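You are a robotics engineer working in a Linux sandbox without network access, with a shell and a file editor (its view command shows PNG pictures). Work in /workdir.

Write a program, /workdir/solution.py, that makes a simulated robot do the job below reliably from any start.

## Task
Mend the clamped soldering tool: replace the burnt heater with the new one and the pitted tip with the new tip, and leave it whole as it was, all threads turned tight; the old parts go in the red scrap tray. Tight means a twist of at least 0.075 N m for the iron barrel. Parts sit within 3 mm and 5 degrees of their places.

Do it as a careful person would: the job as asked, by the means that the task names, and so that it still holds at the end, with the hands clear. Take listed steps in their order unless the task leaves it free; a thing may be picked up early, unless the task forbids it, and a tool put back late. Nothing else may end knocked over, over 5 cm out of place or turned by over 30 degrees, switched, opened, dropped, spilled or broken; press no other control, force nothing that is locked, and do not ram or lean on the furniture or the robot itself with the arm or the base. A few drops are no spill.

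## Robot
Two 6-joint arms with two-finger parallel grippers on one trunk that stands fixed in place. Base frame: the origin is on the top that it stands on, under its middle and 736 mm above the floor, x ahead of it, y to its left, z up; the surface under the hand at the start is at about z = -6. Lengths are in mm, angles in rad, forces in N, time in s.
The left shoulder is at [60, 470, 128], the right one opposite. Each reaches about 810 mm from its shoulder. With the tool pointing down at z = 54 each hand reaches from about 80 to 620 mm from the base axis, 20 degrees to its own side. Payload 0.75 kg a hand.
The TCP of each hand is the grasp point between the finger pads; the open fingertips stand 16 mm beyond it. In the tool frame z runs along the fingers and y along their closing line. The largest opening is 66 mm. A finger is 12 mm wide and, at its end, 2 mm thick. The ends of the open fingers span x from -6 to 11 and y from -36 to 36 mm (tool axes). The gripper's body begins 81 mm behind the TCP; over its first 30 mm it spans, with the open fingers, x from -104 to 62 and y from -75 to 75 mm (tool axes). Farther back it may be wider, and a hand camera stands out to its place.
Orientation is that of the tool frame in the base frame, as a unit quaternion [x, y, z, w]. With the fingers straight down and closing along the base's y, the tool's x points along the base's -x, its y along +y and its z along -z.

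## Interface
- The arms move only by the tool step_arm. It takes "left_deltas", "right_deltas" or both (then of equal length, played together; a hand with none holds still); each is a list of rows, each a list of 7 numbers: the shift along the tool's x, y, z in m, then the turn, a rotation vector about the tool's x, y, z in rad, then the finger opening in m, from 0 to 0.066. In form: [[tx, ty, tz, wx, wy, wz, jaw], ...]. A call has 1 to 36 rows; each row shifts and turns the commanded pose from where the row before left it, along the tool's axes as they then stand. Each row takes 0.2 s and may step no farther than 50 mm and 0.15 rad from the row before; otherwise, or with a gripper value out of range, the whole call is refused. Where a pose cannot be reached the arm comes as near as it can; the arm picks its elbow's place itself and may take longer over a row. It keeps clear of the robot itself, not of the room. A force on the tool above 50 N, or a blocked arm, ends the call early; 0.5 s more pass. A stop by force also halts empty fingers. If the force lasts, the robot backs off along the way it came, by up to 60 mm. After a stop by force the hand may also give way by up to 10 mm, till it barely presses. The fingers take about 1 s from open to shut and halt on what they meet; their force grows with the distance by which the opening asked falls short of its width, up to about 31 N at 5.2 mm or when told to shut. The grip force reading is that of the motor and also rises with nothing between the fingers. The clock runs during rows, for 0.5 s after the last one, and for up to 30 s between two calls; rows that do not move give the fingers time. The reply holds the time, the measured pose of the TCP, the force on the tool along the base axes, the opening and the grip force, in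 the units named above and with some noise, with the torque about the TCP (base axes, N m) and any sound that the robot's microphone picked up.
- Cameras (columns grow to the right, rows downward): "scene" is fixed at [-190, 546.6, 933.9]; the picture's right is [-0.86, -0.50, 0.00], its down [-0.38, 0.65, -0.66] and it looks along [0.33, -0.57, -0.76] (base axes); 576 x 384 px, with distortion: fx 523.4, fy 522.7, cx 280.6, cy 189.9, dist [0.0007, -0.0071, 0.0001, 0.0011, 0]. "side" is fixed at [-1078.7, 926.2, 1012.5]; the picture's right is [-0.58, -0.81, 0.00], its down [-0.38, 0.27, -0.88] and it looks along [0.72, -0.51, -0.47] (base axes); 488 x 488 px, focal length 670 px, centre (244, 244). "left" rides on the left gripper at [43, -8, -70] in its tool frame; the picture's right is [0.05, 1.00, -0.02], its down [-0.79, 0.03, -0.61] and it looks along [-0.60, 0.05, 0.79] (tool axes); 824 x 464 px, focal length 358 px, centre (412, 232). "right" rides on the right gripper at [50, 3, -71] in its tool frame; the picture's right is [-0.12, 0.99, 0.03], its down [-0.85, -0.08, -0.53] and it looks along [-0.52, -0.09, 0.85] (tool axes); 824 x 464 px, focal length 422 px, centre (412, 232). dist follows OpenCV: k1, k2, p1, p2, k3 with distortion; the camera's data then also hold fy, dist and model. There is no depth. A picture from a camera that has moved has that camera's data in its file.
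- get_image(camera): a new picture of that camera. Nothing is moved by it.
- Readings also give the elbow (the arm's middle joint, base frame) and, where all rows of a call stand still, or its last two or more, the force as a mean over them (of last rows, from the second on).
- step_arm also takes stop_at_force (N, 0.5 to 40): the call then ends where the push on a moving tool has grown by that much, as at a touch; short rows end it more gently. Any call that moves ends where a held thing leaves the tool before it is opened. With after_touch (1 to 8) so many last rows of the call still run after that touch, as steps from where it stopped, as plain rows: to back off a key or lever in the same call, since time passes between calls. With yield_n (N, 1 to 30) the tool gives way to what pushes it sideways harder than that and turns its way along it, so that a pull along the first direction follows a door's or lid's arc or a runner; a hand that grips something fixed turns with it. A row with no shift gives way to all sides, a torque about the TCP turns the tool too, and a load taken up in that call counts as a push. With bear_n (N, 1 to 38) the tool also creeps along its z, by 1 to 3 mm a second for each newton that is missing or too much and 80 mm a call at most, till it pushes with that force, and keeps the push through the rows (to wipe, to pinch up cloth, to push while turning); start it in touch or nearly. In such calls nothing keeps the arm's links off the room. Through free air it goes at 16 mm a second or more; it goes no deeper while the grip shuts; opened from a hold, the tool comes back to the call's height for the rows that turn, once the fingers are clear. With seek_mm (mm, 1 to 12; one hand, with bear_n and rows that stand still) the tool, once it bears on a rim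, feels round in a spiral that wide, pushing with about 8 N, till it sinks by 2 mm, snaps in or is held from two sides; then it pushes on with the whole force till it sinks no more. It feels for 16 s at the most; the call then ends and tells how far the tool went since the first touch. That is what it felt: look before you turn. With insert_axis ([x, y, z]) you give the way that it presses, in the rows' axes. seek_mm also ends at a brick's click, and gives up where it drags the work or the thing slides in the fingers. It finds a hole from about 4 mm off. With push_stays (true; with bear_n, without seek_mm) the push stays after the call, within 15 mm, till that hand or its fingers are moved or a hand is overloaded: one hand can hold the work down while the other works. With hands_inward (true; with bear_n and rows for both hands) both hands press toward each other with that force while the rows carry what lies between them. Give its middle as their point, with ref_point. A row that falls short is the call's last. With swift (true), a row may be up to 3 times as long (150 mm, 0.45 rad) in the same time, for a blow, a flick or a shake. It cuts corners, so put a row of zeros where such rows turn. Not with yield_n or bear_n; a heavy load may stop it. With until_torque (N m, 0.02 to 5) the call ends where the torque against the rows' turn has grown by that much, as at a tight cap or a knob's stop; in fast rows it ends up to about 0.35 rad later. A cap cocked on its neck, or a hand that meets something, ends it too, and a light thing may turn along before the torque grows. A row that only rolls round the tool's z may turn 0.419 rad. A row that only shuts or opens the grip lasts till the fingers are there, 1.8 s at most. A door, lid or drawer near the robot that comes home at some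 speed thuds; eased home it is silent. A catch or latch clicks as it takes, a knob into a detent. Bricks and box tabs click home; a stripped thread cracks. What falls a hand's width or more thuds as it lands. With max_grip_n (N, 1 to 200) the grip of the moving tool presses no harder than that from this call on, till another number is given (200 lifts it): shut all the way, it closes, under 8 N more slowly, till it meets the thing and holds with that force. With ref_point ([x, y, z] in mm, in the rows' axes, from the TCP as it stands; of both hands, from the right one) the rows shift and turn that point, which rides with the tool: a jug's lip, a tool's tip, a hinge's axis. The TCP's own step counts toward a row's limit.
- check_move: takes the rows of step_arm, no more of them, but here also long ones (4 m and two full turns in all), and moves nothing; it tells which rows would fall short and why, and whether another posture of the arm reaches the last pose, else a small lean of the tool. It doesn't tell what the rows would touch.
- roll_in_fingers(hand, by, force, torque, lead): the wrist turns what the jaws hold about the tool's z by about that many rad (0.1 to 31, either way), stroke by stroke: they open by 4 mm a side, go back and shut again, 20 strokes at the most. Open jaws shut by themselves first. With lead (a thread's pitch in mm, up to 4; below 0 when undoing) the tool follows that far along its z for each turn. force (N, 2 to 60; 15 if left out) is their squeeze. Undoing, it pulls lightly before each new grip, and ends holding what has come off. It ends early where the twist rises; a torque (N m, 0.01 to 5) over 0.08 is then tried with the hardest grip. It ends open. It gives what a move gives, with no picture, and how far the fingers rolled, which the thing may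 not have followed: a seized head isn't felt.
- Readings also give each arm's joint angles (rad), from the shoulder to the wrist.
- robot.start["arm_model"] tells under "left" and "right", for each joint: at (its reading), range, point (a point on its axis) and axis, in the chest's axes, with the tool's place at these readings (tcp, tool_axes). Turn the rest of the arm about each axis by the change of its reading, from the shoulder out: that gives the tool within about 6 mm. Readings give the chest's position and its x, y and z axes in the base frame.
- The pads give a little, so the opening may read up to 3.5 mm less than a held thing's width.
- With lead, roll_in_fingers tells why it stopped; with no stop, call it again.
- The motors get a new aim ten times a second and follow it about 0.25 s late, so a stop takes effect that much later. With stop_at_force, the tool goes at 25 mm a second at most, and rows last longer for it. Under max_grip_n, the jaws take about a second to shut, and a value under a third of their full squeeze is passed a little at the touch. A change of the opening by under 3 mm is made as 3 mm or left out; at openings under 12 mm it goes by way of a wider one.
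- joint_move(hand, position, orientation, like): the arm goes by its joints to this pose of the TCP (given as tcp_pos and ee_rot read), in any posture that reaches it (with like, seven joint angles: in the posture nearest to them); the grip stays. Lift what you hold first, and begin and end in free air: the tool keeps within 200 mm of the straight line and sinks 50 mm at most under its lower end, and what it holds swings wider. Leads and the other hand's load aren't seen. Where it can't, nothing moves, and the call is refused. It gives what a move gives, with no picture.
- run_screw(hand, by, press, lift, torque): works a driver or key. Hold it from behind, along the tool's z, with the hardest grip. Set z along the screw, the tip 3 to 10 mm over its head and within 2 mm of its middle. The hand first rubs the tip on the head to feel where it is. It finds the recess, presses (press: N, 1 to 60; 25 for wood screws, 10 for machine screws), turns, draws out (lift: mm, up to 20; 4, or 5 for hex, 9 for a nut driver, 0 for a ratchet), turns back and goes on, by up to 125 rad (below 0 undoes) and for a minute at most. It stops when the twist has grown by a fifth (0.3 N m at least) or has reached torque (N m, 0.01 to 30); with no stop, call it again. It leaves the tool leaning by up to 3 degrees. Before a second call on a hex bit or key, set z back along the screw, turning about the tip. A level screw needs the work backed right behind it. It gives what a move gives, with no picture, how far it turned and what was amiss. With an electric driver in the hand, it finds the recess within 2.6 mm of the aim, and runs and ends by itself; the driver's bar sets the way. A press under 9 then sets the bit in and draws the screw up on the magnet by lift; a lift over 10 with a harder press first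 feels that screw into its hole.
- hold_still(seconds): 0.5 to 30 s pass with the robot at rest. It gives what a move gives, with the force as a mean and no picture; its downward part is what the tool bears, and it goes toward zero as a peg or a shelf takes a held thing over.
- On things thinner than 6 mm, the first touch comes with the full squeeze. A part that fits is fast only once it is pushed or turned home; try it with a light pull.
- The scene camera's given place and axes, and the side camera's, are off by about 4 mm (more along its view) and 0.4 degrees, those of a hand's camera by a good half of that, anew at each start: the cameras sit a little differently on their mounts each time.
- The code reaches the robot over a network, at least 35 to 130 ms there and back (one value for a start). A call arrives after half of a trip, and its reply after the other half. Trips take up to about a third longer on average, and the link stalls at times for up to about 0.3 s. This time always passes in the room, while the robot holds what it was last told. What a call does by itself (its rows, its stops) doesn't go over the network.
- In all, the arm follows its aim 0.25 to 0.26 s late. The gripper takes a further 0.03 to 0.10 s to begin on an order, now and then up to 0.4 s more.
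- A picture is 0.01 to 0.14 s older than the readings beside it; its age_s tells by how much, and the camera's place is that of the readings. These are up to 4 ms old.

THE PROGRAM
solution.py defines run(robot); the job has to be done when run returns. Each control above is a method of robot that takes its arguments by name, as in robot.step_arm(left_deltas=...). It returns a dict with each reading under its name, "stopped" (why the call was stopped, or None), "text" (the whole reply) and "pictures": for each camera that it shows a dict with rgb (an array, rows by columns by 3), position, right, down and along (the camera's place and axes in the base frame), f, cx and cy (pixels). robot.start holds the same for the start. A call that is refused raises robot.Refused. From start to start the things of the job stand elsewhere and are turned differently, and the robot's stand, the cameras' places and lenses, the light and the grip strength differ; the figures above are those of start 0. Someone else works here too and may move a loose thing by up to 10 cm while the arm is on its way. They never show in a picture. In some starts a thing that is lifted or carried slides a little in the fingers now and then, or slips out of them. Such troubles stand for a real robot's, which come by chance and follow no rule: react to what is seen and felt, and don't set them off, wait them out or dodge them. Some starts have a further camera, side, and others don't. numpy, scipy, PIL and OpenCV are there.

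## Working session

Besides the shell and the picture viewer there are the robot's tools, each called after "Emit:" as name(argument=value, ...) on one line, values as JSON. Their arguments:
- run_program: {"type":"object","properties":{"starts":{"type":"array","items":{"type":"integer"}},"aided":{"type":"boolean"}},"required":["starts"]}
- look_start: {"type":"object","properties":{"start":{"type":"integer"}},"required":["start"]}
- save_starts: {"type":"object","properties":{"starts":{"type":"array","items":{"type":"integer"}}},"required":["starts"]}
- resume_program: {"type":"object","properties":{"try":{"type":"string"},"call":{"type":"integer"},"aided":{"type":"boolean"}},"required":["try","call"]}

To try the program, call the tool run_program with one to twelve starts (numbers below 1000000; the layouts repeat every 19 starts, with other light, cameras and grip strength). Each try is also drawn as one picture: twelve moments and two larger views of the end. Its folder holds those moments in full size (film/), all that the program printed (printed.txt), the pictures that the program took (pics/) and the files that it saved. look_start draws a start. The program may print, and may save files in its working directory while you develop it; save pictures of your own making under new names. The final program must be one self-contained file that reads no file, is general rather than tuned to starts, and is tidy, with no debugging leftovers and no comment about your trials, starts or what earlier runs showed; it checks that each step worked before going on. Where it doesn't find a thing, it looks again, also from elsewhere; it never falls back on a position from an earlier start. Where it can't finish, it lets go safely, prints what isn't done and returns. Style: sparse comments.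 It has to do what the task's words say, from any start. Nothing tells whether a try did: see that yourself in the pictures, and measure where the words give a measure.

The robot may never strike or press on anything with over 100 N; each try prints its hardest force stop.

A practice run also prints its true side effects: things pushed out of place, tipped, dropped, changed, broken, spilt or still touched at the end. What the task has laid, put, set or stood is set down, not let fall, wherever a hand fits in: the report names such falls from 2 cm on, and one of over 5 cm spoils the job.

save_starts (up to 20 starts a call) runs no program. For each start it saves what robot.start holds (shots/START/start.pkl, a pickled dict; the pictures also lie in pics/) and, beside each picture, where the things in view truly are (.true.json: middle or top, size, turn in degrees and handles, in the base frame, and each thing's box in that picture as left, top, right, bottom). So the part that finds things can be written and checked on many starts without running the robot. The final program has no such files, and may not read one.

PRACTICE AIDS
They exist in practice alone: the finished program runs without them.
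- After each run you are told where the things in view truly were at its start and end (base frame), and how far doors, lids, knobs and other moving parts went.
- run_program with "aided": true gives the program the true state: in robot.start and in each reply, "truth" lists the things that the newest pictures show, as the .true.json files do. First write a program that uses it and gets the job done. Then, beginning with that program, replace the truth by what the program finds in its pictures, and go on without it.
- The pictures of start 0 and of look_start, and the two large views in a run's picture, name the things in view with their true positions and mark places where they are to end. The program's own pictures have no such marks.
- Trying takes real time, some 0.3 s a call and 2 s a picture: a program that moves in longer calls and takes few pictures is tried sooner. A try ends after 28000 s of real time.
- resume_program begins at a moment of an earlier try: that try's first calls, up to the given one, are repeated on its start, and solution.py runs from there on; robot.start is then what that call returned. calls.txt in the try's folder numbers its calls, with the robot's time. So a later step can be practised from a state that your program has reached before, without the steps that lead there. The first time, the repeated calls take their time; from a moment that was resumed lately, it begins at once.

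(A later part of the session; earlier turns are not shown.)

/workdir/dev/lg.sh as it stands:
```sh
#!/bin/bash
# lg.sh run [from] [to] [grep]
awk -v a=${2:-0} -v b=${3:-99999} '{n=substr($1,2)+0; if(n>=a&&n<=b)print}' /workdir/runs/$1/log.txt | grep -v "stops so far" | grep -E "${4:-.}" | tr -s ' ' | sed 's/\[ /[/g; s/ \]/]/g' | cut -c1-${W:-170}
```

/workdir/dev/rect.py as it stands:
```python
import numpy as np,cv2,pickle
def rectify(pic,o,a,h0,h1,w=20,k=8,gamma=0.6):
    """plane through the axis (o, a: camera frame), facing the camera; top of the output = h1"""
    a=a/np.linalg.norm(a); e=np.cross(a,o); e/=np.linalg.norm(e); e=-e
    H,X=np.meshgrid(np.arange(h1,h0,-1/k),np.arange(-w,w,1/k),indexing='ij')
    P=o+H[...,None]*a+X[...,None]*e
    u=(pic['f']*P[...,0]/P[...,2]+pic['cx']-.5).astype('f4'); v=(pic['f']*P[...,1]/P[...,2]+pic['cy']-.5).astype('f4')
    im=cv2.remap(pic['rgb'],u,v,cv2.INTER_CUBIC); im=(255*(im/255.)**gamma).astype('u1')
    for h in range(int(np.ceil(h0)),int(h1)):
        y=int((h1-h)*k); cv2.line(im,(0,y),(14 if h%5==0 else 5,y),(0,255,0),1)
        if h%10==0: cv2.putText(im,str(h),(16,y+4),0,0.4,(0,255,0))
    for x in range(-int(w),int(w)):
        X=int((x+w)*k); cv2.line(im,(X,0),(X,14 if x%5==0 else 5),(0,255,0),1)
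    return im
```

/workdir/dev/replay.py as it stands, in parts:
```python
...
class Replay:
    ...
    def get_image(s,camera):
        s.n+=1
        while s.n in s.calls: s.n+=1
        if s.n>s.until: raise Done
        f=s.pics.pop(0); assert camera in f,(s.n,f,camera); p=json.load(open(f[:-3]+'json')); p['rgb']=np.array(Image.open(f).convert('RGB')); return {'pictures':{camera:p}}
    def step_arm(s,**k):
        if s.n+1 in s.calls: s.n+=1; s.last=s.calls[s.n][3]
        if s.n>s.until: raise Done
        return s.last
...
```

```bash
cd /workdir/dev && cat src/g_room.py src/m_bench.py
```

```text
def beads(a, b, radius):
    """Balls (x, y, z, radius) in a row from a to b."""
    points = np.linspace(a, b, int(1.5 * norm(np.subtract(b, a)) / max(radius, 8)) + 2)
    return np.column_stack([points, np.full(len(points), radius)])


def hand_balls(position, tool, jaw):
    balls = [(46, 0, -78, 24), (-78, 0, -96, 28), (-35, 0, -110, 30), (0, 0, -125, 42), (0, 0, -195, 45)]
    for side in (-1, 1):
        balls += [(0, side * 54, -96, 24), (0, side * (jaw / 2 + 14), -50, 24), (0, side * (jaw / 2 + 6), -18, 13),
                  (2, side * jaw / 2, 6, 7)]
    balls = np.array(balls, float)
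    return np.column_stack([position + balls[:, :3] @ tool.T, balls[:, 3]])


def gap(balls, others):
    return float((np.linalg.norm(balls[:, None, :3] - others[:, :3], axis=2) - balls[:, 3:] - others[:, 3]).min())


MAST = np.vstack([beads((0, 0, 0), (0, 0, 85), 52), beads((-8, 0, 135), (-156, 36, 589), 24)])


def grid(place, reach, step):
    ticks = np.arange(-reach, reach + 1e-6, step)
    return place + np.stack([*np.meshgrid(ticks, ticks, indexing="ij"), np.zeros((len(ticks),) * 2)], -1)


def warmth(rgb):
    """Hue in degrees from red, and whether the colour is a strong one from red to yellow."""
    hue, strength, light = np.moveaxis(cv2.cvtColor(rgb.astype(np.float32), cv2.COLOR_RGB2HSV), -1, 0)
    hue = (hue + 180) % 360 - 180
    return hue, (hue > -25) & (hue < 85) & (strength > 0.4) & (light > 30)


Kind = namedtuple("Kind", "name hues length width top")
TRAY = Kind("scrap tray", (-25, 17), 148, 118, 4)
BLOCK = Kind("spares block", (15, 48), 122, 69, 21)
Patch = namedtuple("Patch", "match middle along")


class Chart:
    """A level of the room seen from above, put together from views."""

    def __init__(self, views, place, reach, step):
        self.points, self.step = grid(place, reach, step), step
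        self.rgb, best = np.zeros(self.points.shape, np.float32), np.full(self.points.shape[:2], 5.0)
        self.rough = np.zeros(best.shape)
        for view in views:
            uv = view.project(self.points)
            free = np.pad(1 - view.hidden[1:-1, 1:-1], 1)
            margin = view.lookup(cv2.distanceTransform(free, cv2.DIST_L2, 3), uv)
            rgb, better = view.lookup(cv2.blur(view.smooth, (3, 3)), uv), margin > best
            rough = cv2.morphologyEx(np.log(rgb.mean(2) + 8), cv2.MORPH_GRADIENT, np.ones((3, 3)))
            self.rgb[better], self.rough[better] = rgb[better], rough[better]
            best = np.maximum(best, margin)
        self.seen = best > 5

    def patch(self, kind, near, reach):
        """The oblong near a place that is most like this kind of thing, as far as it is seen."""
        hue, warm = warmth(self.rgb)
        warm = (warm & (hue > kind.hues[0]) & (hue < kind.hues[1])).astype(np.float32)
        away = np.linalg.norm((self.points - near)[..., :2], axis=2) / reach
        offsets, found = grid(np.zeros(3), 120, self.step), []

        def total(image, kernel):
            return cv2.filter2D(image.astype(np.float32), -1, kernel.astype(np.float32), borderType=cv2.BORDER_CONSTANT)

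        for angle in np.arange(24) * np.pi / 24:
            beyond = np.maximum(np.abs(offsets @ heading(angle)) - kind.length / 2,
                                np.abs(offsets @ heading(angle + np.pi / 2)) - kind.width / 2)
            inside, ring = beyond < 0, np.abs(beyond - 18) < 6
            seen = total(self.seen, inside)
            match = (total(warm, 2.0 * inside - 2.0 * ring) - seen) / (seen + 0.3 * inside.sum())
            match -= 0.03 * away + (away > 1)
            best = np.unravel_index(match.argmax(), match.shape)
            found.append(Patch(float(match[best]), self.points[best], heading(angle)))
        return max(found, key=lambda patch: patch.match)

    def clearings(self, start, end):
        """How far each point is from anything but bare table (as it looks between two places),
        and balls along the faces of light things that may stand tall on it."""
        shade, way = np.log(self.rgb + 8), level(end - start)
        plain = self.seen & ~warmth(self.rgb)[1]
        along, aside = ((self.points - start) @ axis for axis in (unit(way), np.cross(UP, unit(way))))
        sample = plain & (along > 150) & (along < norm(way) - 70) & (np.abs(aside) < 100)
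        odd = cv2.blur(shade, (2, 2)) - np.median(shade[sample], 0)
        bare = plain & (np.ptp(odd, axis=2) < 0.14) & (np.abs(odd.mean(2)) < 0.5)
        bare &= self.rough < 0.07 + 3 * np.median(self.rough[sample])
        bare = cv2.morphologyEx(bare.astype(np.uint8), cv2.MORPH_OPEN, np.ones((7, 7)))
        room, depth = (cv2.distanceTransform(mask, cv2.DIST_L2, 5) * self.step for mask in (bare, 1 - bare))
        light = cv2.blur((plain & (odd.mean(2) > 0) & (bare == 0)).astype(np.float32), (15, 15)) > 0.45
        tall = (light & (depth > 25) & (depth < 125))[::7, ::7]
        points, depth = self.points[::7, ::7][tall], depth[::7, ::7][tall]
        return room, np.column_stack([points + np.outer(2.8 * (depth - 25), UP), np.full(len(points), 20.0)])


class Bench:
    """The two arms and what they know of the room."""

    def __init__(self, robot):
        self.world = World()
        self.robot = robot  # dev
        self.world.put("size", 0.95, 0.06)
        self.arms = [Arm(robot, name, self.world) for name in ("left", "right")]
        self.iron = Thing(self.world, "iron", WHOLE, loose=False)
        self.barrel = Thing(self.world, "barrel", Solid(BARREL))
        self.old_heater, self.heater = (Thing(self.world, name, HEATER) for name in ("burnt heater", "new heater"))
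        self.old_tip, self.tip = (Thing(self.world, name, Solid(TIP)) for name in ("pitted tip", "new tip"))
        self.stack, self.standing, self.block = [self.iron], [], None
        self.charts, self.rooms, self.slopes = {}, {}, {}

    @property
    def table(self):
        return self.iron.at(-SHOULDER_HEIGHT)[2]

    def nearest(self, place):
        return min(self.arms, key=lambda arm: norm(level(place) - arm.base))

    def other(self, arm):
        return self.arms[arm is self.arms[0]]

    def facing(self, arm):
        return bearing(self.iron.at(0) - arm.base)

    def home(self, arm, toward=None):
        way = level(self.iron.at(0) if toward is None else toward) - arm.base
        arm.move(arm.base + unit(way) * min(250.0, norm(way) - 180) + UP * 320, lean(bearing(way), 0.3), 35)

    def obstacles(self, arm, but=()):
        balls = [MAST, beads(arm.base, arm.base + UP * 150, 75), beads(self.iron.at(-150), self.iron.at(-100), 70)]
        if self.block and self.tip not in self.standing + self.stack:
            balls.append(beads(*(self.block.middle + UP * 35 + self.block.along * by for by in (-25, 25)), 40))
        for thing in self.stack + self.standing:
            if thing not in but:
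                balls.append(beads(thing.at(thing.low), thing.at(thing.high), thing.solid.radii.max()))
        return np.vstack(balls)

    def choose(self, arm, poses, obstacles, jaw=30):
        """Of (cost, position, tool) the best that is in reach and leaves the hand room."""
        def cost(pose):
            q, miss = arm.solve(*pose[1:], arm.solve(pose[1], lean(bearing(pose[1] - arm.base), 0.3))[0])
            hand = hand_balls(*pose[1:], jaw)
            room = gap(hand, np.vstack([obstacles, beads(*arm.chain.links(q)[2][1:3], 35)]))
            doubt = np.clip(20 - gap(hand, self.slopes[arm]), 0, 40) if len(self.slopes.get(arm, ())) else 0
            strain = 10 * miss + 100 * max(0.45 - abs(q[4]), 0)
            return pose[0] + strain + doubt + max(25 - room, 0) + 2 * max(8 - room, 0)

        best = min(poses, key=cost)
        note("choose", arm.name, best[0], cost(best), best[1], best[2][:, 2])  # dev
        return best[1:]

    def stance(self, arm, place, tilt, but=(), jaw=30, side=0.0):
        azimuth = bearing(place - arm.base)
        poses = [(8 * abs(by - side), place, lean(azimuth + by, tilt)) for by in np.arange(-7, 8) * 0.2]
        return self.choose(arm, poses, self.obstacles(arm, but), jaw)[1]

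    def observe(self, eye, things):
        """Take one picture and sight all these things in it; gives those that were found."""
        worker = self.other(eye)
        view = eye.look(worker if norm(worker.pose()[0] - things[0].at(0)) < 180 else None)
        screens = {thing: [other for other in things if other is not thing] for thing in things}
        things = sorted(things, key=lambda thing: -thing.guess().showing(view, [s.guess() for s in screens[thing]]))
        return [thing for thing in things if eye.sight(thing, view, screens[thing])]

    def gaze(self, arm, place, side):
        """A picture of a place from about 200 mm."""
        azimuth = bearing(place - arm.base)
        tools = [(10 * abs(by - side) - 20 * tilt, lean(azimuth + by, tilt))
                 for by in np.arange(-6, 7) * 0.2 for tilt in (0.0, -0.15, -0.3)]
        arm.move(*self.choose(arm, [(cost, place - tool @ (-101, 0, 76), tool) for cost, tool in tools],
                              self.obstacles(arm), arm.jaw))
        return arm.look()

    def find_iron(self):
        for arm in self.arms:
            position, tool = arm.pose()
            arm.move(level(position) + UP * max(position[2], 350), tool)
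        for ahead in (60, 200, -60, 130):
            found = []
            for arm in self.arms:
                self.home(arm, (self.arms[0].base + self.arms[1].base) / 2 + (ahead, 0, 0))
            for arm in self.arms:
                arm.calibrate()
                view = arm.look()
                feet = grid(arm.base + UP * 0.92 * SHOULDER_HEIGHT, 630, 3).reshape(-1, 3)
                feet = feet[view.lookup(warmth(view.smooth)[1], view.project(feet - UP * 20), False)]
                found.append(search(view, WHOLE, feet, view.uprights(0.07), self.world.size, 5, 0.03, 15))
            best = max(found, key=lambda seen: seen.match)
            note("iron", [(s.match, s.foot) for s in found], [arm.mount_match for arm in self.arms])  # dev
            self.iron.put(best.foot, 20, 0.002)
            if min(best.match, *(arm.mount_match for arm in self.arms)) > 0.5:
                if all([arm.sight(self.iron) for arm in self.arms]):
                    break
        else:
            raise Trouble("the iron is not to be seen")
        for arm in self.arms:
            for azimuth in self.facing(arm) + np.array([-0.35, 0.35]):
                arm.move(self.iron.at(115) - heading(azimuth) * 75, lean(azimuth, 0.4))
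                arm.sight(self.iron)
            self.home(arm)
            arm.sight(self.iron)

    def scan(self, arm, farther=0):
        """Chart the table round an arm."""
        views = []
        for by in (-0.6, 0, 0.6, 1.2):
            azimuth = self.facing(arm) + by * np.sign(arm.base[1])
            for reach in (210, 300) if arm.load else (195 + farther,):
                arm.move(arm.base + heading(azimuth) * reach + UP * 350, lean(azimuth, farther / 400 - 0.22), 35)
                views.append(arm.look_past_load())
                note("sweep", arm.name, self.table, view=views[-1])  # dev
        self.charts[arm] = Chart(views, arm.base + UP * (self.table + 10), 600, 3)
        if not arm.load:
            self.rooms[arm], self.slopes[arm] = self.charts[arm].clearings(arm.base, self.iron.at(0))
        self.home(arm)

    def find_patch(self, kind, afresh):
        for farther in (0, 60, -20):
            for arm in self.arms:
                if afresh or arm not in self.charts:
                    self.scan(arm, farther)
            best = max((chart.patch(kind, self.iron.at(0), 520) for chart in self.charts.values()),
                       key=lambda patch: patch.match)
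            note("patches", kind.name, best)  # dev
            if best.match > 0.25:
                return best
            afresh = True
        raise Trouble(f"the {kind.name} is not to be seen")

    def find_upright(self, thing, views, place, reach, others=()):
        """Find a standing thing whose visible foot is near a place, by what all the views agree on."""
        size, screens = self.world.size, [other.guess() for other in others]
        feet = grid(place, reach, 1.5).reshape(-1, 3)
        for screen in screens:
            feet = feet[np.linalg.norm((feet - screen.foot)[:, :2], axis=1) > 18]
        feet = feet - UP * thing.solid.lowest * size
        found = []
        for view in views:
            seen = search(view, thing.solid, feet, view.uprights(0.04), size, 2, 0.02, 6, screens, 6)
            matches = sorted(locate(other, seen, 3, 0.02, screens, tries=2).match for other in views)
            found.append((np.mean(matches[-2:]) + 0.2 * matches[0], seen.at(thing.pivot)))
            note("upright", thing.name, np.array(matches), seen.foot, view=view, seen=[seen])  # dev
        merit, middle = max(found, key=lambda entry: entry[0])
        thing.put(middle - UP * thing.pivot * size, 4, 0.01)
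        self.standing = [t for t in self.standing if t is not thing] + [thing] * int(merit > 0.55)
        return thing in self.standing

    def find_spares(self, parts, attempt):
        """Find the spares on their block; gives the arm that is to take the first of them."""
        block = self.block = self.find_patch(BLOCK, attempt > 0)
        arm, top = self.nearest(block.middle), level(block.middle) + UP * (self.table + BLOCK.top * self.world.size)
        arm.jaw = 66.0
        views = [self.gaze(arm, top + UP * 15, side + 0.2 * attempt) for side in (-0.6, 0.6, 0)]
        found = []
        for part in parts:
            if self.find_upright(part, views, top, 80, found):
                found.append(part)
        return arm, parts[0] in found

    def free_spot(self, arm):
        """Bare table in easy reach, away from the work."""
        self.block = self.find_patch(BLOCK, False)
        chart, room = self.charts[arm], self.rooms[arm]
        reach = np.linalg.norm((chart.points - arm.base)[..., :2], axis=2)
        detour = np.linalg.norm((chart.points - arm.base - 260 * heading(self.facing(arm)))[..., :2], axis=2)
        merit = np.minimum(room, 90) - 0.12 * detour - np.maximum(abs(reach - 290) - 85, 0)
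        best = np.unravel_index(merit.argmax(), merit.shape)
        note("spot", chart.points[best], room[best])  # dev
        if room[best] < 35:
            raise Trouble("there is no room to stand the barrel")
        return level(chart.points[best]) + UP * self.table
```

```bash
cd /workdir/dev && cat src/n_job.py; cat devlib.py devtail.py; cat sv.py
```

```text
class Repair(Bench):
    def seat(self, part, rise=0.5):
        """Expect a part in its place on the iron, where it can lean a little."""
        part.put(self.iron.at(0), 30, 0.03)
        self.world.learn(lambda: part.at(7) - self.iron.at(7), np.diag([0.3, 0.3, rise]) ** 2)
        if part not in self.stack:
            self.stack.append(part)

    def rise(self, part):
        return float((part.at(0) - self.iron.at(0))[2])

    def approach(self, arm, things, height, tool, jaw, backs=(90, 35)):
        """Bring the open fingers round the last of these things, looking on the way."""
        part, arm.jaw = things[-1], 66.0
        for back in backs:
            arm.move(part.at(height) - tool @ (PINCH + UP * back), tool)
            if part not in self.observe(arm, things):
                return False
            arm.jaw = jaw
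        arm.move(part.at(height) - tool @ PINCH, tool, 8)
        for _ in range(3):
            self.observe(arm, things)
            before = arm.pose()[0]
            if arm.settle(part.at(height), tool, (1.0, 1.5, 0.02), PINCH, tries=5) and norm(arm.pose()[0] - before) < 3:
                break
        return True

    def back_off(self, arm, jaw, back=70):
        position, tool = arm.pose()
        arm.release(jaw)
        arm.move(position - tool[:, 2] * back, tool, 12)

    def seize(self, arm, part):
        """Grip a part; tells whether the opening fits it."""
        guess = part.guess()
        arm.grip(0)
        note("seize", part.name, arm.opening, arm.wrench)  # dev
        position, tool = arm.pose()
        height = (position + tool @ PINCH - guess.foot) @ guess.axis / guess.size
        width = 2 * guess.size * np.interp(height - 5, part.solid.heights, part.solid.radii)
        if not 0.8 * width - 1 < arm.opening < width + 1.5:
            return False
        part.put(guess.foot, 0.7, 0.015, guess.axis, arm)
        return True

    def draw_out(self, arm, part, length, clear):
        position, tool = arm.pose()
        if not arm.drive(position + UP * length, tool, 32) or arm.opening < 1:
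            return False
        arm.load, part.solid = part, Solid(part.solid.profile)
        self.stack, self.standing = ([t for t in things if t is not part] for things in (self.stack, self.standing))
        arm.move(position + UP * clear, tool, 10)
        self.check_hold(arm)
        return True

    def check_hold(self, arm):
        """See how the load lies in the fingers now."""
        arm.load.blur((0.5, 0.2, 0.5), (0.015, 0.005, 0.015))
        return arm.sight(arm.load, screens=self.stack)

    def watch(self, arm, worker, height):
        """Put a hand where its camera sees the iron level, and from another side than the worker's."""
        place, facing = self.iron.at(height), worker[0][1][:, 1]
        poses = [(0.2 * back - 12 * abs(heading(self.facing(arm) + by) @ facing) + 4 * abs(by),
                  place - heading(self.facing(arm) + by) * back, lean(self.facing(arm) + by, 0.8))
                 for by in (-0.4, -0.2, 0, 0.2, 0.4) for back in (80, 110, 140, 170)]
        hands = [hand_balls(*pose, 30) + (0, 0, 0, 8) for pose in worker]
        arm.jaw = 66.0
        arm.move(*self.choose(arm, poses, np.vstack([self.obstacles(arm)] + hands), 66))
        self.observe(arm, self.stack)

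    def carry(self, arm, end, tool, pace=20):
        """Bring the load's lower end to a place, with the load upright."""
        tool = arm.upright(tool)
        arm.move(end - tool @ arm.held_point(arm.load.low), tool, pace)

    def survey(self, arm):
        """Sight the iron and the load with both hands' cameras."""
        part = arm.load
        self.check_hold(arm)
        seen = [self.observe(eye, self.stack + [part]) for eye in (self.other(arm), arm)]
        note("offset", part.at(part.low) - self.iron.at(0), np.degrees(part.guess().axis[:2]), [len(s) for s in seen])  # dev

    def align(self, arm, mouth, tool, within):
        part = arm.load
        for _ in range(5):
            self.survey(arm)
            before = part.at(part.low)
            done = arm.settle(self.stack[-1].at(mouth), arm.upright(tool), (within, 2.5, 0.03),
                              arm.held_point(part.low), 4.5)
            if done and norm(part.at(part.low) - before) < 1.5:
                return

    def strokes(self, arm):
        """The rolls between which the hand can turn the barrel clear of the mast."""
        def room(middle):
            return min(gap(hand_balls(self.iron.at(28), lean(self.facing(arm), 0, middle + by), 40), MAST)
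                       for by in np.linspace(-1.5, 1.5, 16))
        return max(np.arange(-11, 12) / 10, key=lambda middle: min(room(middle), 25) - abs(middle))

    def unscrew(self):
        arm, barrel = self.nearest(self.iron.at(0)), self.barrel
        spot = self.free_spot(arm)
        tool = lean(self.facing(arm), 0, self.strokes(arm))
        if not self.approach(arm, [self.iron], 22, tool, 50, (110, 70, 30)):
            raise Trouble("lost sight of the iron")
        place = self.iron.at(22)
        arm.jaw = 40.0
        arm.roll(1.5)
        for stroke in range(16):
            arm.grip(0)
            arm.roll(-3.0)
            position, axes = arm.pose()
            if stroke >= 4 and arm.drive(position + UP * 5, axes, 4, 3):
                break
            arm.relax()
            arm.grip(40)
            arm.roll(3.0)
            arm.settle(place + UP * 0.7 * min(stroke + 1, 6), tool @ turn(UP * 1.5), (1.2, 3, 0.02), PINCH)
        else:
            raise Trouble("the barrel does not come off")
        barrel.put(self.iron.at(9), 2.0, 0.02, holder=arm)
        arm.load = barrel
        # The tip can catch on a step inside the barrel; turning the barrel lets it drop back.
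        arm.move(position + UP * 26, axes, 4)
        arm.roll(3.0)
        arm.move(self.iron.at(55) - tool @ PINCH, tool @ turn(UP * 1.5), 4)
        arm.roll(-1.5)
        arm.move(self.iron.at(126) - tool @ PINCH, tool, 5)
        self.iron.solid = BARE
        self.seat(self.old_heater)
        self.seat(self.old_tip)
        self.check_hold(arm)
        arm.move(arm.pose()[0] - heading(self.facing(arm)) * 50 + UP * 10, tool)
        self.home(arm)
        self.park(arm, spot)

    def park(self, arm, spot):
        barrel = self.barrel
        tool = self.stance(arm, spot + UP * 30, 0.0)
        self.carry(arm, spot + UP * 90, tool, 30)
        self.check_hold(arm)
        self.carry(arm, spot + UP * 12, tool, 12)
        position, tool = arm.pose()
        arm.drive(position - UP * 30, tool, 0, 3)
        barrel.put(barrel.at(0), 2.0, 0.002)
        self.standing.append(barrel)
        self.back_off(arm, 55, 95)
        arm.sight(barrel)
        self.home(arm)

    def pull(self, arm, part, height, length):
        for side in (0, 0.4, -0.4, 0):
            tool = self.stance(arm, part.at(height), 0.9, self.stack, side=side)
            if self.approach(arm, self.stack, height, tool, 40) and self.seize(arm, part):
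                if self.draw_out(arm, part, length, 50):
                    return self.home(arm)
            self.back_off(arm, 40)
            self.seat(part, 3)
        raise Trouble(f"the {part.name} does not come out")

    def over_tray(self, arm):
        for afresh in (False, True, True):
            tray = self.find_patch(TRAY, afresh)
            for _ in range(4):
                tool, views = self.stance(arm, tray.middle + UP * 12, -0.25), []
                for by in (70, -40, 15):
                    arm.move(tray.middle + UP * 160 - unit(level(tool[:, 0])) * by, tool, 30)
                    views.append(arm.look_past_load())
                before, tray = tray, Chart(views, tray.middle, 240, 3).patch(TRAY, tray.middle, 130)
                note("tray", tray, view=views[-1])  # dev
                if tray.match < 0.25:
                    break
                if norm(tray.middle - before.middle) < 20:
                    return level(tray.middle) + UP * (self.table + TRAY.top), tool
            self.home(arm)
        raise Trouble("the scrap tray is not to be seen")

    def scrap(self, part, height, length, aside):
        arm = self.nearest(self.find_patch(TRAY, False).middle)
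        self.pull(arm, part, height, length)
        spot, tool = self.over_tray(arm)
        self.check_hold(arm)
        middle = tool @ arm.held_point((part.low + part.high) / 2)
        lowest = min((tool @ point)[2] for point in (arm.held_point(part.low), arm.held_point(part.high), UP * 14))
        position = spot + tool[:, 1] * aside - level(middle) - UP * lowest
        arm.move(position + UP * 45, tool, 20)
        arm.move(position + UP * 12, tool, 10)
        arm.drive(position - UP * 10, tool, 0, 3)
        self.back_off(arm, 18, 100)
        note("laid", view=arm.look())  # dev
        self.home(arm)

    def fetch(self, parts, height, length):
        part = parts[0]
        for attempt in range(4):
            arm, found = self.find_spares(parts, attempt)
            if found:
                tool = self.stance(arm, part.at(height), 0.5, [part], side=(0, 0.5, -0.5, 0)[attempt])
                if self.approach(arm, [t for t in parts[::-1] if t in self.standing], height, tool, 30):
                    if self.seize(arm, part) and self.draw_out(arm, part, length, 80):
                        self.home(arm)
                        return arm
                self.back_off(arm, 30)
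            self.home(arm)
        raise Trouble(f"the {part.name} could not be taken")

    def insert(self, arm, mouth, tool, within, most):
        """Lower the load into or over the top of what stands on the iron; tells whether it went home."""
        part, seat = arm.load, self.stack[-1]
        self.carry(arm, seat.at(mouth) + UP * 11, tool, 10)
        self.align(arm, mouth, tool, within)
        for _ in range(3):
            depth = (part.at(part.low) - seat.at(mouth - 5))[2]
            if depth < 2 or arm.sink(depth) < 1:
                break
        self.survey(arm)
        if norm(level(part.at(mouth) - seat.at(mouth))) > 3 or norm(level(part.at(part.low) - seat.at(mouth))) > 1.8:
            return False
        position, tool = arm.pose()
        if self.rise(part) > 15:
            arm.drive(position - UP * 8, tool, most)
        tool = arm.upright(tool)
        arm.drive(self.iron.at(part.low - 1) - tool @ arm.held_point(part.low), tool, most)
        self.survey(arm)
        return self.rise(part) < 2

    def fit(self, parts, height, length, mouth, most):
        part, arm = parts[0], self.fetch(parts, height, length)
        lift = mouth - part.low
        tool = self.stance(arm, self.iron.at(height + lift), 0.5, self.stack, jaw=10)
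        self.watch(self.other(arm), [(self.iron.at(height + h), tool) for h in (0, lift + 20)], mouth)
        self.carry(arm, self.iron.at(mouth + 25) - 40 * unit(level(tool[:, 2])), tool)
        self.survey(arm)
        for _ in range(5):
            if self.insert(arm, mouth, tool, 0.55, most):
                break
            position, axes = arm.pose()
            arm.drive(position + UP * (lift + 8 - self.rise(part)), axes, 32)
        else:
            raise Trouble(f"the {part.name} does not go in")
        arm.relax()
        arm.settle(self.iron.at(height), arm.upright(tool), (1.0, 4, 0.04), arm.held_point(height), tries=4)
        self.seat(part, 2)
        self.back_off(arm, 30)
        seen = [self.observe(eye, self.stack) for eye in self.arms]
        note("fitted", self.rise(part), np.degrees(part.guess().axis[:2]), [len(s) for s in seen]); self.robot.tell("new")  # dev
        self.home(arm)
        self.home(self.other(arm))

    def screw(self):
        part = self.barrel
        arm = self.nearest(part.at(0))
        tool = self.stance(arm, part.at(22), 0.0, [part], jaw=50)
        if not (self.approach(arm, [part], 22, tool, 50, (110, 70, 30)) and self.seize(arm, part)):
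            raise Trouble("the barrel could not be taken")
        self.draw_out(arm, part, 0, 100)
        self.home(arm)
        tool = lean(self.facing(arm), 0, self.strokes(arm))
        poses = [(self.iron.at(h), tool) for h in (80, 130)]
        self.watch(self.other(arm), poses + [(self.iron.at(28), tool @ turn(UP * by)) for by in (-1.5, 0, 1.5)], 70)
        self.carry(arm, self.tip.at(108) - 45 * heading(self.facing(arm)), tool)
        self.survey(arm)
        self.carry(arm, self.tip.at(104), tool, 10)
        self.survey(arm)
        self.carry(arm, self.tip.at(94) - UP * 19, tool, 8)
        self.align(arm, 66, tool, 0.9)
        upright = arm.upright(tool)
        arm.drive(self.tip.at(45) - upright @ arm.held_point(0), upright, 4, 10)
        arm.drive(self.iron.at(0) - upright @ arm.held_point(0), upright, 4, 10)
        self.survey(arm)
        arm.roll(1.5)
        arm.load = None
        self.seat(part, 4)
        for stroke in range(12):
            arm.relax()
            arm.grip(40)
            arm.roll(turn_vector(arm.pose()[1].T @ tool)[2] - 1.5)
            arm.settle(self.iron.at(24), tool @ turn(UP * -1.5), (1.0, 3, 0.02), PINCH)
            arm.grip(0, max_grip_n=14)
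            before = arm.q[5]
            stopped = arm.roll(3.0, 0.25, until_torque=0.12)
            note("stroke", stopped, arm.q[5] - before, arm.wrench, (arm.aimed - arm.q)[5] * 12.6, view=self.other(arm).look()); self.robot.tell("barrel")  # dev
            if stopped:
                for _ in range(8):  # dev
                    arm.roll(0.008); note("twist", (arm.aimed - arm.q)[5] * 12.6, arm.q[5] - before, arm.wrench)  # dev
                break
        arm.grip(50, max_grip_n=200)
        arm.roll(turn_vector(arm.pose()[1].T @ tool)[2])
        arm.move(self.iron.at(125), tool, 10)
        self.seat(part, 4)
        self.observe(self.other(arm), [self.iron, part])
        note("gap", self.rise(part))  # dev
        self.home(arm)
        self.home(self.other(arm))


def run(robot):
    robot = Spy(robot)  # dev
    job = Repair(robot)
    robot.arms = {a.name: a for a in job.arms}  # dev
    steps = [("finding the iron", job.find_iron),
             ("taking off the barrel", job.unscrew),
             ("scrapping the pitted tip", lambda: job.scrap(job.old_tip, 62, 28, 18)),
             ("scrapping the burnt heater", lambda: job.scrap(job.old_heater, 36, 11, -12)),
             ("fitting the new heater", lambda: job.fit([job.heater, job.tip], 45, 11, 10.6, 28)),
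             ("fitting the new tip", lambda: job.fit([job.tip], 74, 16, 73.3, 4)),
             ("screwing on the barrel", job.screw)]
    for i, (_, step) in enumerate(steps):
        try:
            step()
            note("STEP", steps[i][0]); robot.tell("")  # dev
        except (Trouble, robot.Refused) as trouble:
            note("TROUBLE", trouble)  # dev
            print(f"Not done: {', '.join(name for name, _ in steps[i:])} ({trouble}).")
            return
    print("The iron is mended.")
import pickle as _pk, time as _time, os as _os
np.set_printoptions(precision=2, suppress=True, linewidth=220)
_DEV = {'n': 0, 'calls': 0, 't': 0.0, 'on': False}
def note(*a, view=None, seen=()):
    if not _DEV['on']: return
    tag = ''
    if view is not None:
        _DEV['n'] += 1; tag = ' [v%d]' % _DEV['n']; _os.makedirs('v', exist_ok=True)
        d = {k: v for k, v in view.__dict__.items() if k not in ('smooth', '_edges', 'rgb', 'hidden')}
        d['rgb'] = cv2.imencode('.png', view.rgb)[1]; d['hidden'] = cv2.imencode('.png', view.hidden)[1]
        _pk.dump((d, [(s.solid.__dict__, s.foot, s.axis, s.size, s.match) for s in seen if s is not None], [str(x) for x in a]), open('v/%d.pkl' % _DEV['n'], 'wb'))
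    with open('log.txt', 'a') as f:
        print('#%d %.0fs' % (_DEV['calls'], _DEV['t']), *[round(float(x), 3) if isinstance(x, (float, np.floating)) else x for x in a], tag, file=f)
class Spy:
    def __init__(s, robot):
        s._r = robot; s.start = robot.start; s.Refused = robot.Refused; s.truth = {}; s.arms = {}; _DEV['on'] = True; s._take(robot.start); _pk.dump(robot.start, open('start.pkl', 'wb'))
    def _take(s, o):
        for t in o.get('truth') or []:
            if 'centre' in t: s.truth[t['name']] = t
    def __getattr__(s, k):
        def f(**kw):
            o = getattr(s._r, k)(**kw); _DEV['calls'] += 1; _DEV['t'] = o.get('time_s', _DEV['t']); s._take(o)
            extra = [l for l in o['text'].split('\n') if not l.startswith(('left_', 'right_', 'chest', 'time_s', 'taken', 'left joints allow', 'right joints allow', 'every row', 'stops so far'))]
            if extra or o['stopped']: note('  >>', k, o['stopped'], extra)
            if k != 'get_image':
                with open('calls.pkl', 'ab') as fh:
                    _pk.dump((_DEV['calls'], k, kw, {a: b for a, b in o.items() if a not in ('pictures', 'truth')}, {n: a.aimed for n, a in s.arms.items()}), fh)
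            return o
        return f
    def tell(s, *names):
        note('truth', *['%s %d,%d,%d t%s y%d|' % (n.replace('iron ', '').replace('red scrap ', ''), *t['centre'][:2], t['foot_top_z'][0], t.get('tilt'), t.get('yaw') or 0) for n, t in s.truth.items() if any(m in n for m in names) and 'foot_top_z' in t and 'leaf' not in n and 'plug' not in n]) if s.truth else None



_run = run
def run(robot):
    try: _run(robot)
    except Exception as e:
        import traceback; note('CRASH', traceback.format_exc()); print('CRASH', repr(e))
from common import *
# sv.py run [WxH] idx...   (idx with f: full picture)
run=sys.argv[1]; size=(330,480); ims=[]
for a in sys.argv[2:]:
    if 'start' in a: run=a; continue
    if 'x' in a: size=tuple(map(int,a.split('x'))); continue
    v,ss,t=loadv(run,a.rstrip('fn'))
    im=draw(v,[] if 'n' in a else ss,k=1,pad=2000) if 'f' in a else draw(v,ss,size=size,pad=40)
    cv2.putText(im,a,(3,14),0,.5,(255,255,0)); ims.append(im)
sheet(ims)
```

View /workdir/start0/pics/000_scene.png

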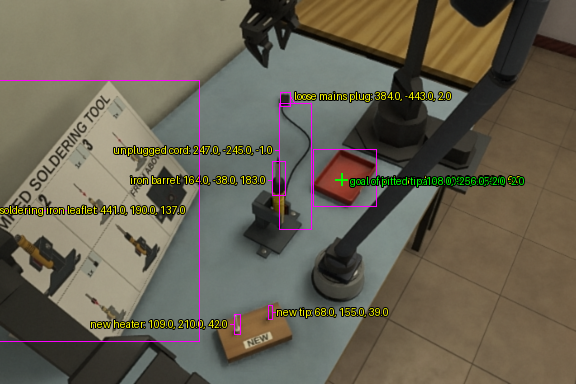

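```bash
cd /workdir/dev && ls ../runs | tail -30 | tr '\n' ' '; cat common.py replay.py; ./lg.sh $(ls ../runs | grep start48) 0 9999 'out of reach' | head -3 | cut -c1-400; W=400 ./lg.sh $(ls ../runs | grep start48) 0 9999 'out of reach' | head -2
```

```text
007_start0 007_start8 008_start0 008_start8 009_start0 010_start0 012_start21 013_start22 013_start26 013_start29 013_start31 013_start34 013_start37 014_start21 015_start21 016_start21 018_start40 018_start41 018_start42 018_start43 018_start44 018_start50 019_start41 019_start45 019_start46 019_start47 019_start48 019_start49 019_start50 019_start51 import pickle,glob,time,sys,os
D=os.path.dirname(os.path.abspath(__file__))
exec(''.join(open(f).read() for f in sorted(glob.glob(D+'/src/[a-y]_*.py'))))
from PIL import Image
from rect import rectify
np.set_printoptions(precision=2,suppress=True,linewidth=200)
def mount(o,p,n):
    R=Rotation.from_quat(o[n+'_ee_rot']).as_matrix(); return R.T@(p['position']-o[n+'_tcp_pos']), np.array([p['right'],p['down'],p['along']])@R
def draw(v,sights,k=2,pad=25,gamma=.6,size=None):
    im=(255*(v.rgb/255)**gamma).astype('u1'); e=cv2.morphologyEx(v.hidden,cv2.MORPH_GRADIENT,np.ones((2,2),'u1')); im[e>0]=(0,0,255)
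    U=[]
    for s in sights:
        uv,n,ok=s.outline(v,[t for t in sights if t is not s]); U.append(uv[ok&v.shows(uv)])
    A=np.vstack(U) if U else np.zeros((0,2))
    if not len(A): A=np.array([[0,0],[800,460.]])
    a=np.maximum(A.min(0)-pad,0).astype(int); b=np.minimum((A.max(0)+pad).astype(int),im.shape[1::-1])
    if size: k=min(size[0]/(b-a)[0],size[1]/(b-a)[1])
    im=cv2.resize(im[a[1]:b[1],a[0]:b[0]],None,fx=k,fy=k,interpolation=cv2.INTER_CUBIC)
    for u,c in zip(U,[(0,255,0),(255,0,255),(0,255,255),(255,0,0)]):
        for p in ((u-a+.5)*k).astype(int):
            if 0<=p[1]<im.shape[0] and 0<=p[0]<im.shape[1]: im[p[1],p[0]]=c
    return np.ascontiguousarray(im[::-1,::-1])
def sheet(ims,path='m0.png',W=1700):
    x=y=h=0; pos=[]
    for i in ims:
        if x+i.shape[1]>W: x=0;y+=h;h=0
        pos.append((x,y)); x+=i.shape[1]; h=max(h,i.shape[0])
    S=Image.new('RGB',(min(W,sum(i.shape[1] for i in ims)),y+h))
    for i,p in zip(ims,pos): S.paste(Image.fromarray(i),p)
    S.save(os.path.join(D,path))
def unview(d):
    v=View.__new__(View); v.__dict__.update(d); v.smooth=cv2.GaussianBlur(v.rgb.astype(np.float32),(0,0),0.6); return v
def tune_profile(items,profile,free,iters=4,low=-np.inf,high=np.inf,reach=1.5):
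    """items: [view, foot, axis, size]; free: list of lists of (vertex, column) that move together"""
    profile=[list(p) for p in profile]
    for it in range(iters):
        S=Solid(profile,low,high); H=np.eye(len(free))*1.; g=np.zeros(len(free)); ms=[]
        pr=np.array(profile,float)
        W=np.zeros((len(S.sides)+len(S.rims),len(pr)))
        for i,(r,h,_,_) in enumerate(S.sides):
            k=np.searchsorted(pr[:,1],h)-1; t=(h-pr[k,1])/(pr[k+1,1]-pr[k,1]); W[i,k]=1-t; W[i,k+1]=t
        for i,(r,h,_) in enumerate(S.rims): W[len(S.sides)+i,np.argmin(abs(pr[:,0]-r)+abs(pr[:,1]-h))]=1
        for item in items:
            v,foot,axis,size=item[:4]; g0=Sighting(S,foot,axis,size); basis=np.array([[1.,0,0],[0,1,0]])
            ol=lambda v,x,full=True:g0.moved(x,basis).outline(v,() if full else None)
            sd=np.array([3,3,3,.03,.03]); x,_,m=fit_edges([v],ol,np.zeros(5),sd,(1.4,1,.8)); f=g0.moved(x,basis); item[1:3]=f.foot,f.axis; ms.append(m)
            uv,n,ok=ol(v,x); ok&=v.shows(uv); off,cl=v.nearest_edges(uv,n,reach); w=ok*cl/(1+(off/reach)**2)**2
            Jp=np.column_stack([((ol(v,x+e,False)[0]-uv)*n).sum(1)/e.max() for e in np.diag(sd*1e-3)])
            P=S.contour(v.place,f.foot,f.axis,size)[0]; rad=P-f.foot; rad=unit(rad-np.outer(rad@f.axis,f.axis))
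            d=[((v.project(P+.01*size*rad)-uv)*n).sum(1)*100,((v.project(P+.01*size*f.axis)-uv)*n).sum(1)*100]
            Jm=np.column_stack([sum(W[:,k]*d[c] for k,c in grp) for grp in free])
            A=Jp.T@(Jp*w[:,None])+np.diag(sd**-2.); B=Jp.T@(Jm*w[:,None]); K=np.linalg.solve(A,B)
            H+=Jm.T@(Jm*w[:,None])-B.T@K; g+=Jm.T@(w*off)-K.T@(Jp.T@(w*off))
        dz=np.linalg.solve(H,g)
        for grp,z in zip(free,dz):
            for k,c in grp: profile[k][c]+=z
        print('%.3f'%np.mean(ms),[(round(float(r),2),round(float(h),2),s) for r,h,s in profile] if it==iters-1 else '')
    return profile
def note(*a,**k): pass
def loadv(run,i):
    d,ss,a=pickle.load(open(f'/workdir/runs/{run}/v/{i}.pkl','rb'))
    d['rgb']=cv2.imdecode(d['rgb'],-1); d['hidden']=cv2.imdecode(d['hidden'],-1); d['_edges']=None; out=[]
    for sd,*r in ss:
        S=Solid.__new__(Solid); S.__dict__.update(sd); out.append(Sighting(S,*r))
    return unview(d),out,a
def calls(run):
    out=[]
    with open(f'/workdir/runs/{run}/calls.pkl','rb') as f:
        while True:
            try: out.append(pickle.load(f))
            except EOFError: return out
def rect(v,foot,axis,size,h0,h1,w=20,k=8,gamma=.6):
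    pic={'rgb':v.rgb,'f':v.focal[0],'cx':v.centre[0]+.5,'cy':v.centre[1]+.5}
    return rectify(pic,v.axes@(foot-v.place)/size,v.axes@axis,h0,h1,w,k,gamma)
import json
def truth(n):
    T={}
    for f in sorted(glob.glob(f'/workdir/shots/{n}/pics/*.true.json')):
        for t in json.load(open(f))['things']: T[t['name']]=t
    return T
def start(n): return pickle.load(open(f'/workdir/shots/{n}/start.pkl','rb'))
def views(run,*keys):
    import re
    return [loadv(run,re.search(r'\[v(\d+)\]',l).group(1)) for l in open(f'/workdir/runs/{run}/log.txt') if '[v' in l and all(k in l for k in keys)]
def runs(*pats): return sorted(os.path.basename(r) for p in pats for r in glob.glob(f'/workdir/runs/{p}*'))
from common import *
import common
class Done(Exception): pass
class Replay:
    class Refused(Exception): pass
    def __init__(s,run,until=9999):
        d=f'/workdir/runs/{run}'; s.n=0; s.until=until; s.arms={}
        s.start=pickle.load(open(d+'/start.pkl','rb')) if os.path.exists(d+'/start.pkl') else start(int(run.split('start')[1]))
        s.calls={c[0]:c for c in calls(run)}
        s.pics=sorted((f for f in glob.glob(d+'/pics/*.png') if '/000_' not in f),key=lambda f:int(os.path.basename(f).split('_')[0]))
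    def tell(s,*a): pass
    def get_image(s,camera):
        s.n+=1
        while s.n in s.calls: s.n+=1
        if s.n>s.until: raise Done
        f=s.pics.pop(0); assert camera in f,(s.n,f,camera); p=json.load(open(f[:-3]+'json')); p['rgb']=np.array(Image.open(f).convert('RGB')); return {'pictures':{camera:p}}
    def step_arm(s,**k):
        if s.n+1 in s.calls: s.n+=1; s.last=s.calls[s.n][3]
        if s.n>s.until: raise Done
        return s.last
def replay(run,a,b,keys=None):
    R=Replay(run,b); common.Spy=lambda r:r
    def note(*x,view=None,seen=()):
        if R.n>=a and (not keys or x[0] in keys): print('#%d'%R.n,*[round(float(v),3) if isinstance(v,(float,np.floating)) else v for v in x])
    common.note=note; common.R=R
    try: common.run(R)
    except Done: pass
#35 44s >> step_arm None ['left hand out of reach, approached as far as the arm can: row 1 (row 1: joint 5 at its end (1 is at the shoulder); short by 10.0 mm and 0.052 r
#47 65s >> step_arm None ["left hand out of reach, approached as far as the arm can: row 9 (row 9: the arm would meet the robot's body; short by 3.0 mm and 0.0 rad)"] 
#49 69s >> step_arm None ["left hand out of reach, approached as far as the arm can: row 13 (row 13: the arm would meet the robot's body; short by 9.0 mm and 0.017 rad)"]
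#35 44s >> step_arm None ['left hand out of reach, approached as far as the arm can: row 1 (row 1: joint 5 at its end (1 is at the shoulder); short by 10.0 mm and 0.052 rad)'] 
#47 65s >> step_arm None ["left hand out of reach, approached as far as the arm can: row 9 (row 9: the arm would meet the robot's body; short by 3.0 mm and 0.0 rad)"] 
```

```bash
cd /workdir/dev && for r in 019_start45 019_start46 018_start43; do W=130 ./lg.sh $r 0 9999 'stroke|twist|gap' | tail -13 | sed 's/stopped in row.*N m)//' ; done; grep -h -i -E "heard|stopped" ../runs/01[89]*/log.txt | sed 's/[0-9.]\+/N/g' | cut -d'>' -f3- | cut -c1-170 | sort | uniq -c | sort -rn | head -12
```

```text
#512 599s stroke None 2.982 [1.9 -3.4 0.5 0.2 -0.13 0.05] 0.162 [v250]
#520 612s stroke None 2.99 [3.4 2.1 2.6 0.23 0.06 0.06] 0.129 [v251]
#527 623s stroke None 2.989 [2.2 -4. -4.9 0.32 -0.03 0.03] 0.131 [v252]
#536 635s stroke stopped in row 11 (right hand): the torque grew by the amount asked; the commanded pose is now the measured one 2
#537 636s twist 0.13 2.2 [-1.1 -1.4 -0.8 -0.02 -0.02 -0.03] 
#538 637s twist 0.225 2.201 [0.2 -1.5 -0.5 0. -0.03 0.08] 
#539 637s twist 0.221 2.209 [-0.3 -3.3 0.4 0.09 0.02 0.11] 
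#540 638s twist 0.184 2.22 [-0.2 -2.6 -0.4 0.11 0. 0.1] 
#541 639s twist 0.154 2.231 [0.5 -0.4 0.7 0. 0.03 0.08] 
#542 640s twist 0.254 2.231 [-0.3 -2.8 0.8 0.09 0.02 0.08] 
#543 640s twist 0.244 2.239 [0.5 -3.4 0.8 0.15 -0.01 0.1] 
#544 641s twist 0.219 2.249 [0.1 -3.5 -0.5 0.15 -0.03 0.09] 
#548 646s gap -0.016 
#444 562s stroke None -2.988 [-2. -4.2 0.3 -0.12 -0.02 0.] -0.19 [v211]
#453 574s stroke None -2.99 [-4.8 4.9 -6.1 -0.28 -0.04 0.08] -0.165 [v212]
#460 585s stroke None -2.989 [-2.4 0.2 -0.3 -0.07 0.1 0.01] -0.191 [v213]
#467 594s stroke stopped in row 7 (left hand): the torque grew by the amount asked; the commanded pose is now the measured one -1.
#468 595s twist -0.122 -1.324 [0.1 2.6 5.6 -0.1 -0.12 0.08] 
#469 596s twist -0.176 -1.327 [0.1 -1. 2.6 0. -0.04 0.07] 
#470 597s twist -0.211 -1.333 [0.1 -3.3 5.7 0.11 -0.07 0.04] 
#471 598s twist -0.22 -1.34 [0.1 -4.4 4.6 0.11 0. -0.02] 
#472 598s twist -0.154 -1.353 [-1.3 -0.2 1.5 0.1 -0.01 0.08] 
#473 599s twist -0.163 -1.36 [0. -0.6 1.4 0.14 -0.01 0.08] 
#474 600s twist -0.193 -1.366 [-0.2 -0.8 0.9 0.16 -0.06 0.06] 
#475 601s twist -0.212 -1.373 [-0.1 -1.6 1.1 0.2 -0.02 0.11] 
#479 606s gap -0.069 
#470 564s stroke None -2.985 [-1.8 -1.7 -0.6 -0.29 0.11 0.04] -0.145 [v215]
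#478 576s stroke None -2.989 [1.1 -2.5 -2.9 0.27 0.21 0.] -0.144 [v216]
#486 588s stroke None -2.987 [-2.4 2.1 -3.6 -0.28 0.09 0.05] -0.162 [v217]
#493 596s stroke stopped in row 5 (left hand): the torque grew by the amount asked; the commanded pose is now the measured one -0.
#494 598s twist -0.213 -0.803 [-0.4 1.6 0.3 0.06 0.09 0.03] 
#495 598s twist -0.314 -0.803 [-0.5 1.2 0. 0.04 0.09 0.05] 
#496 599s twist -0.312 -0.811 [1. -4.7 5.2 0.26 0.01 0.05] 
#497 600s twist -0.342 -0.817 [1.1 -5.7 3.3 0.2 0.09 0.14] 
#498 601s twist -0.346 -0.824 [0.3 -4.3 5.9 0.27 0.12 0.03] 
#499 602s twist -0.322 -0.834 [-0.3 -1. 0.5 0.16 -0.02 0.16] 
#500 602s twist -0.322 -0.842 [-0.6 2. 0.2 0.04 0.14 0.08] 
#501 603s twist -0.369 -0.847 [-0.5 0.5 0.3 0. 0.08 0.2] 
#505 608s gap -0.18 
     12  step_arm None ['heard: pop'] 
     11  step_arm None ['heard: snap'] 
      6  step_arm stopped in row N (left hand): the torque grew by the amount asked; the commanded pose is now the measured one ['stopped in row N (left hand): the torque grew by
      3  step_arm stopped in row N (right hand): the torque grew by the amount asked; the commanded pose is now the measured one ['stopped in row N (right hand): the torque grew 
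      3  step_arm stopped in row N (right hand): the arm was blocked; the commanded pose is now the measured one ['stopped in row N (right hand): the arm was blocked; the command
      2  step_arm stopped in row N (right hand): the force on the tool passed its limit at N N (the readings are from after the stop); the commanded pose is now the measured one 
      1 #N Ns stroke stopped in row N (right hand): the torque grew by the amount asked; the commanded pose is now the measured one N [-N   N   N  -N -N -N] N  [vN]
      1 #N Ns stroke stopped in row N (right hand): the torque grew by the amount asked; the commanded pose is now the measured one N [ N   -N  -N  -N  -N -N] N  [vN]
      1 #N Ns stroke stopped in row N (right hand): the torque grew by the amount asked; the commanded pose is now the measured one N [ N    N   N  -N  N -N] N  [vN]
      1 #N Ns stroke stopped in row N (left hand): the torque grew by the amount asked; the commanded pose is now the measured one -N [-N   N  -N  -N -N -N] N  [vN]
      1 #N Ns stroke stopped in row N (left hand): the torque grew by the amount asked; the commanded pose is now the measured one -N [-N   N  -N   N -N -N] N  [vN]
      1 #N Ns stroke stopped in row N (left hand): the torque grew by the amount asked; the commanded pose is now the measured one -N [-N   N   N   N -N -N] N  [vN]
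```

```bash
cd /workdir && grep -n -E "^ *(46[5-9]|53[4-7]) " runs/019_start46/calls.txt | cut -c1-120 | head -5; tail -3 runs/019_start46/calls.txt | cut -c1-150; cat > solution.py <<'E'
import numpy as np
def run(robot):
    s=robot.start
    n=min(("left","right"),key=lambda n:s[n+"_opening"]); o="right" if n=="left" else "left"
    def go(a,**k): return robot.step_arm(**{n+"_deltas":[[0,0,0,0,0,a,0]]+[[0]*7]*2},**k)
    def yaw():
        t=[t for t in robot.get_image(camera=o)["truth"] if t["name"]=="iron barrel"]
        return t and (t[0].get("yaw"),t[0]["centre"][2])
    r=go(0,max_grip_n=200); q0=r[n+"_joint angles"][6]; c=0
    with open("log.txt","w") as f:
        for a in [0]+[0.02]*14+[0.05]*6:
            r=go(a); c+=a
            print(round(c,3),round(c-abs(r[n+"_joint angles"][6]-q0),3),r[n+"_ft_torque"][2],r[n+"_grip_force"],yaw(),r.get("heard"),r["stopped"],file=f)
E
```

```text
465:465 592.3 s step_arm
466:466 594.4 s step_arm
467:467 594.5 s get_image
468:468 595.3 s step_arm
469:469 596.1 s step_arm
479 606.2 s get_image
480 608.8 s step_arm
481 610.8 s step_arm
```

Emit:
resume_program(try="019_start46", call=466, aided=true)

```text
start 46: the program ran to its end; ended at 623 s after 43 calls; force stops 0; side effects: iron barrel is still touched; picture: runs/020_start46/film.png
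truly, at the start (base frame, mm): new tip middle [251.0, 127.0, 41.0], turned 136.0 degrees; new heater middle [252.0, 191.0, 43.0], turned -110.0 degrees; iron barrel middle [184.0, 27.0, 185.0], turned -89.0 degrees; pitted tip middle [184.0, 27.0, 217.0], turned -89.0 degrees; red scrap tray top [137.0, -193.0, -1.0], turned -89.0 degrees; spares block middle [233.0, 166.0, 12.0], turned -110.0 degrees; unplugged cord middle [292.0, -167.0, 0.0]; soldering iron leaflet middle [479.0, 43.0, 119.0], turned -71.0 degrees; red scrap tray middle [137.0, -193.0, 6.0], turned -89.0 degrees; loose mains plug middle [385.0, -400.0, 3.0], turned -86.0 degrees
truly, at the end (base frame, mm): new tip middle [184.0, 27.0, 217.0], turned 158.0 degrees; new heater middle [184.0, 27.0, 183.0], turned -104.0 degrees; iron barrel middle [184.0, 27.0, 185.0], turned -168.0 degrees; burnt heater middle [151.0, -191.0, 4.0], turned 146.0 degrees; pitted tip middle [121.0, -188.0, 3.0], turned 164.0 degrees; red scrap tray top [137.0, -193.0, -1.0], turned -89.0 degrees; spares block middle [233.0, 165.0, 12.0], turned -110.0 degrees; red scrap tray middle [137.0, -193.0, 6.0], turned -89.0 degrees; unplugged cord middle [292.0, -167.0, 0.0]; soldering iron leaflet middle [479.0, 43.0, 119.0], turned -71.0 degrees
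```

```bash
cd /workdir && cat runs/020_start46/log.txt
```

```text
0 -0.004 -0.06 29.2 (-163.0, 185.0) None None
0.02 0.01 0.06 28.4 (-164.0, 185.0) None None
0.04 0.016 0.1 28.4 (-165.0, 185.0) None None
0.06 0.015 0.06 29.1 (-166.0, 185.0) None None
0.08 0.009 0.07 28.4 (-168.0, 185.0) None None
0.1 0.029 0.29 28.6 (-168.0, 185.0) None None
0.12 0.038 0.49 29.2 (-168.0, 185.0) None None
0.14 0.048 0.58 29.2 (-168.0, 185.0) None None
0.16 0.047 0.57 29.5 (-168.0, 185.0) None None
0.18 0.048 0.58 30.0 (-168.0, 185.0) None None
0.2 0.042 0.47 29.7 (-168.0, 185.0) None None
0.22 0.046 0.56 30.2 (-168.0, 185.0) None None
0.24 0.047 0.5 29.8 (-168.0, 185.0) None None
0.26 0.041 0.48 30.3 (-168.0, 185.0) None None
0.28 0.047 0.47 30.4 (-168.0, 185.0) None None
0.33 0.041 0.43 30.1 (-168.0, 185.0) None None
0.38 0.037 0.45 29.9 (-168.0, 185.0) None None
0.43 0.031 0.35 28.9 (-168.0, 185.0) None None
0.48 0.037 0.33 28.1 (-168.0, 185.0) None None
0.53 0.035 0.36 28.2 (-168.0, 185.0) None None
0.58 0.05 0.52 28.0 (-168.0, 185.0) None None
```

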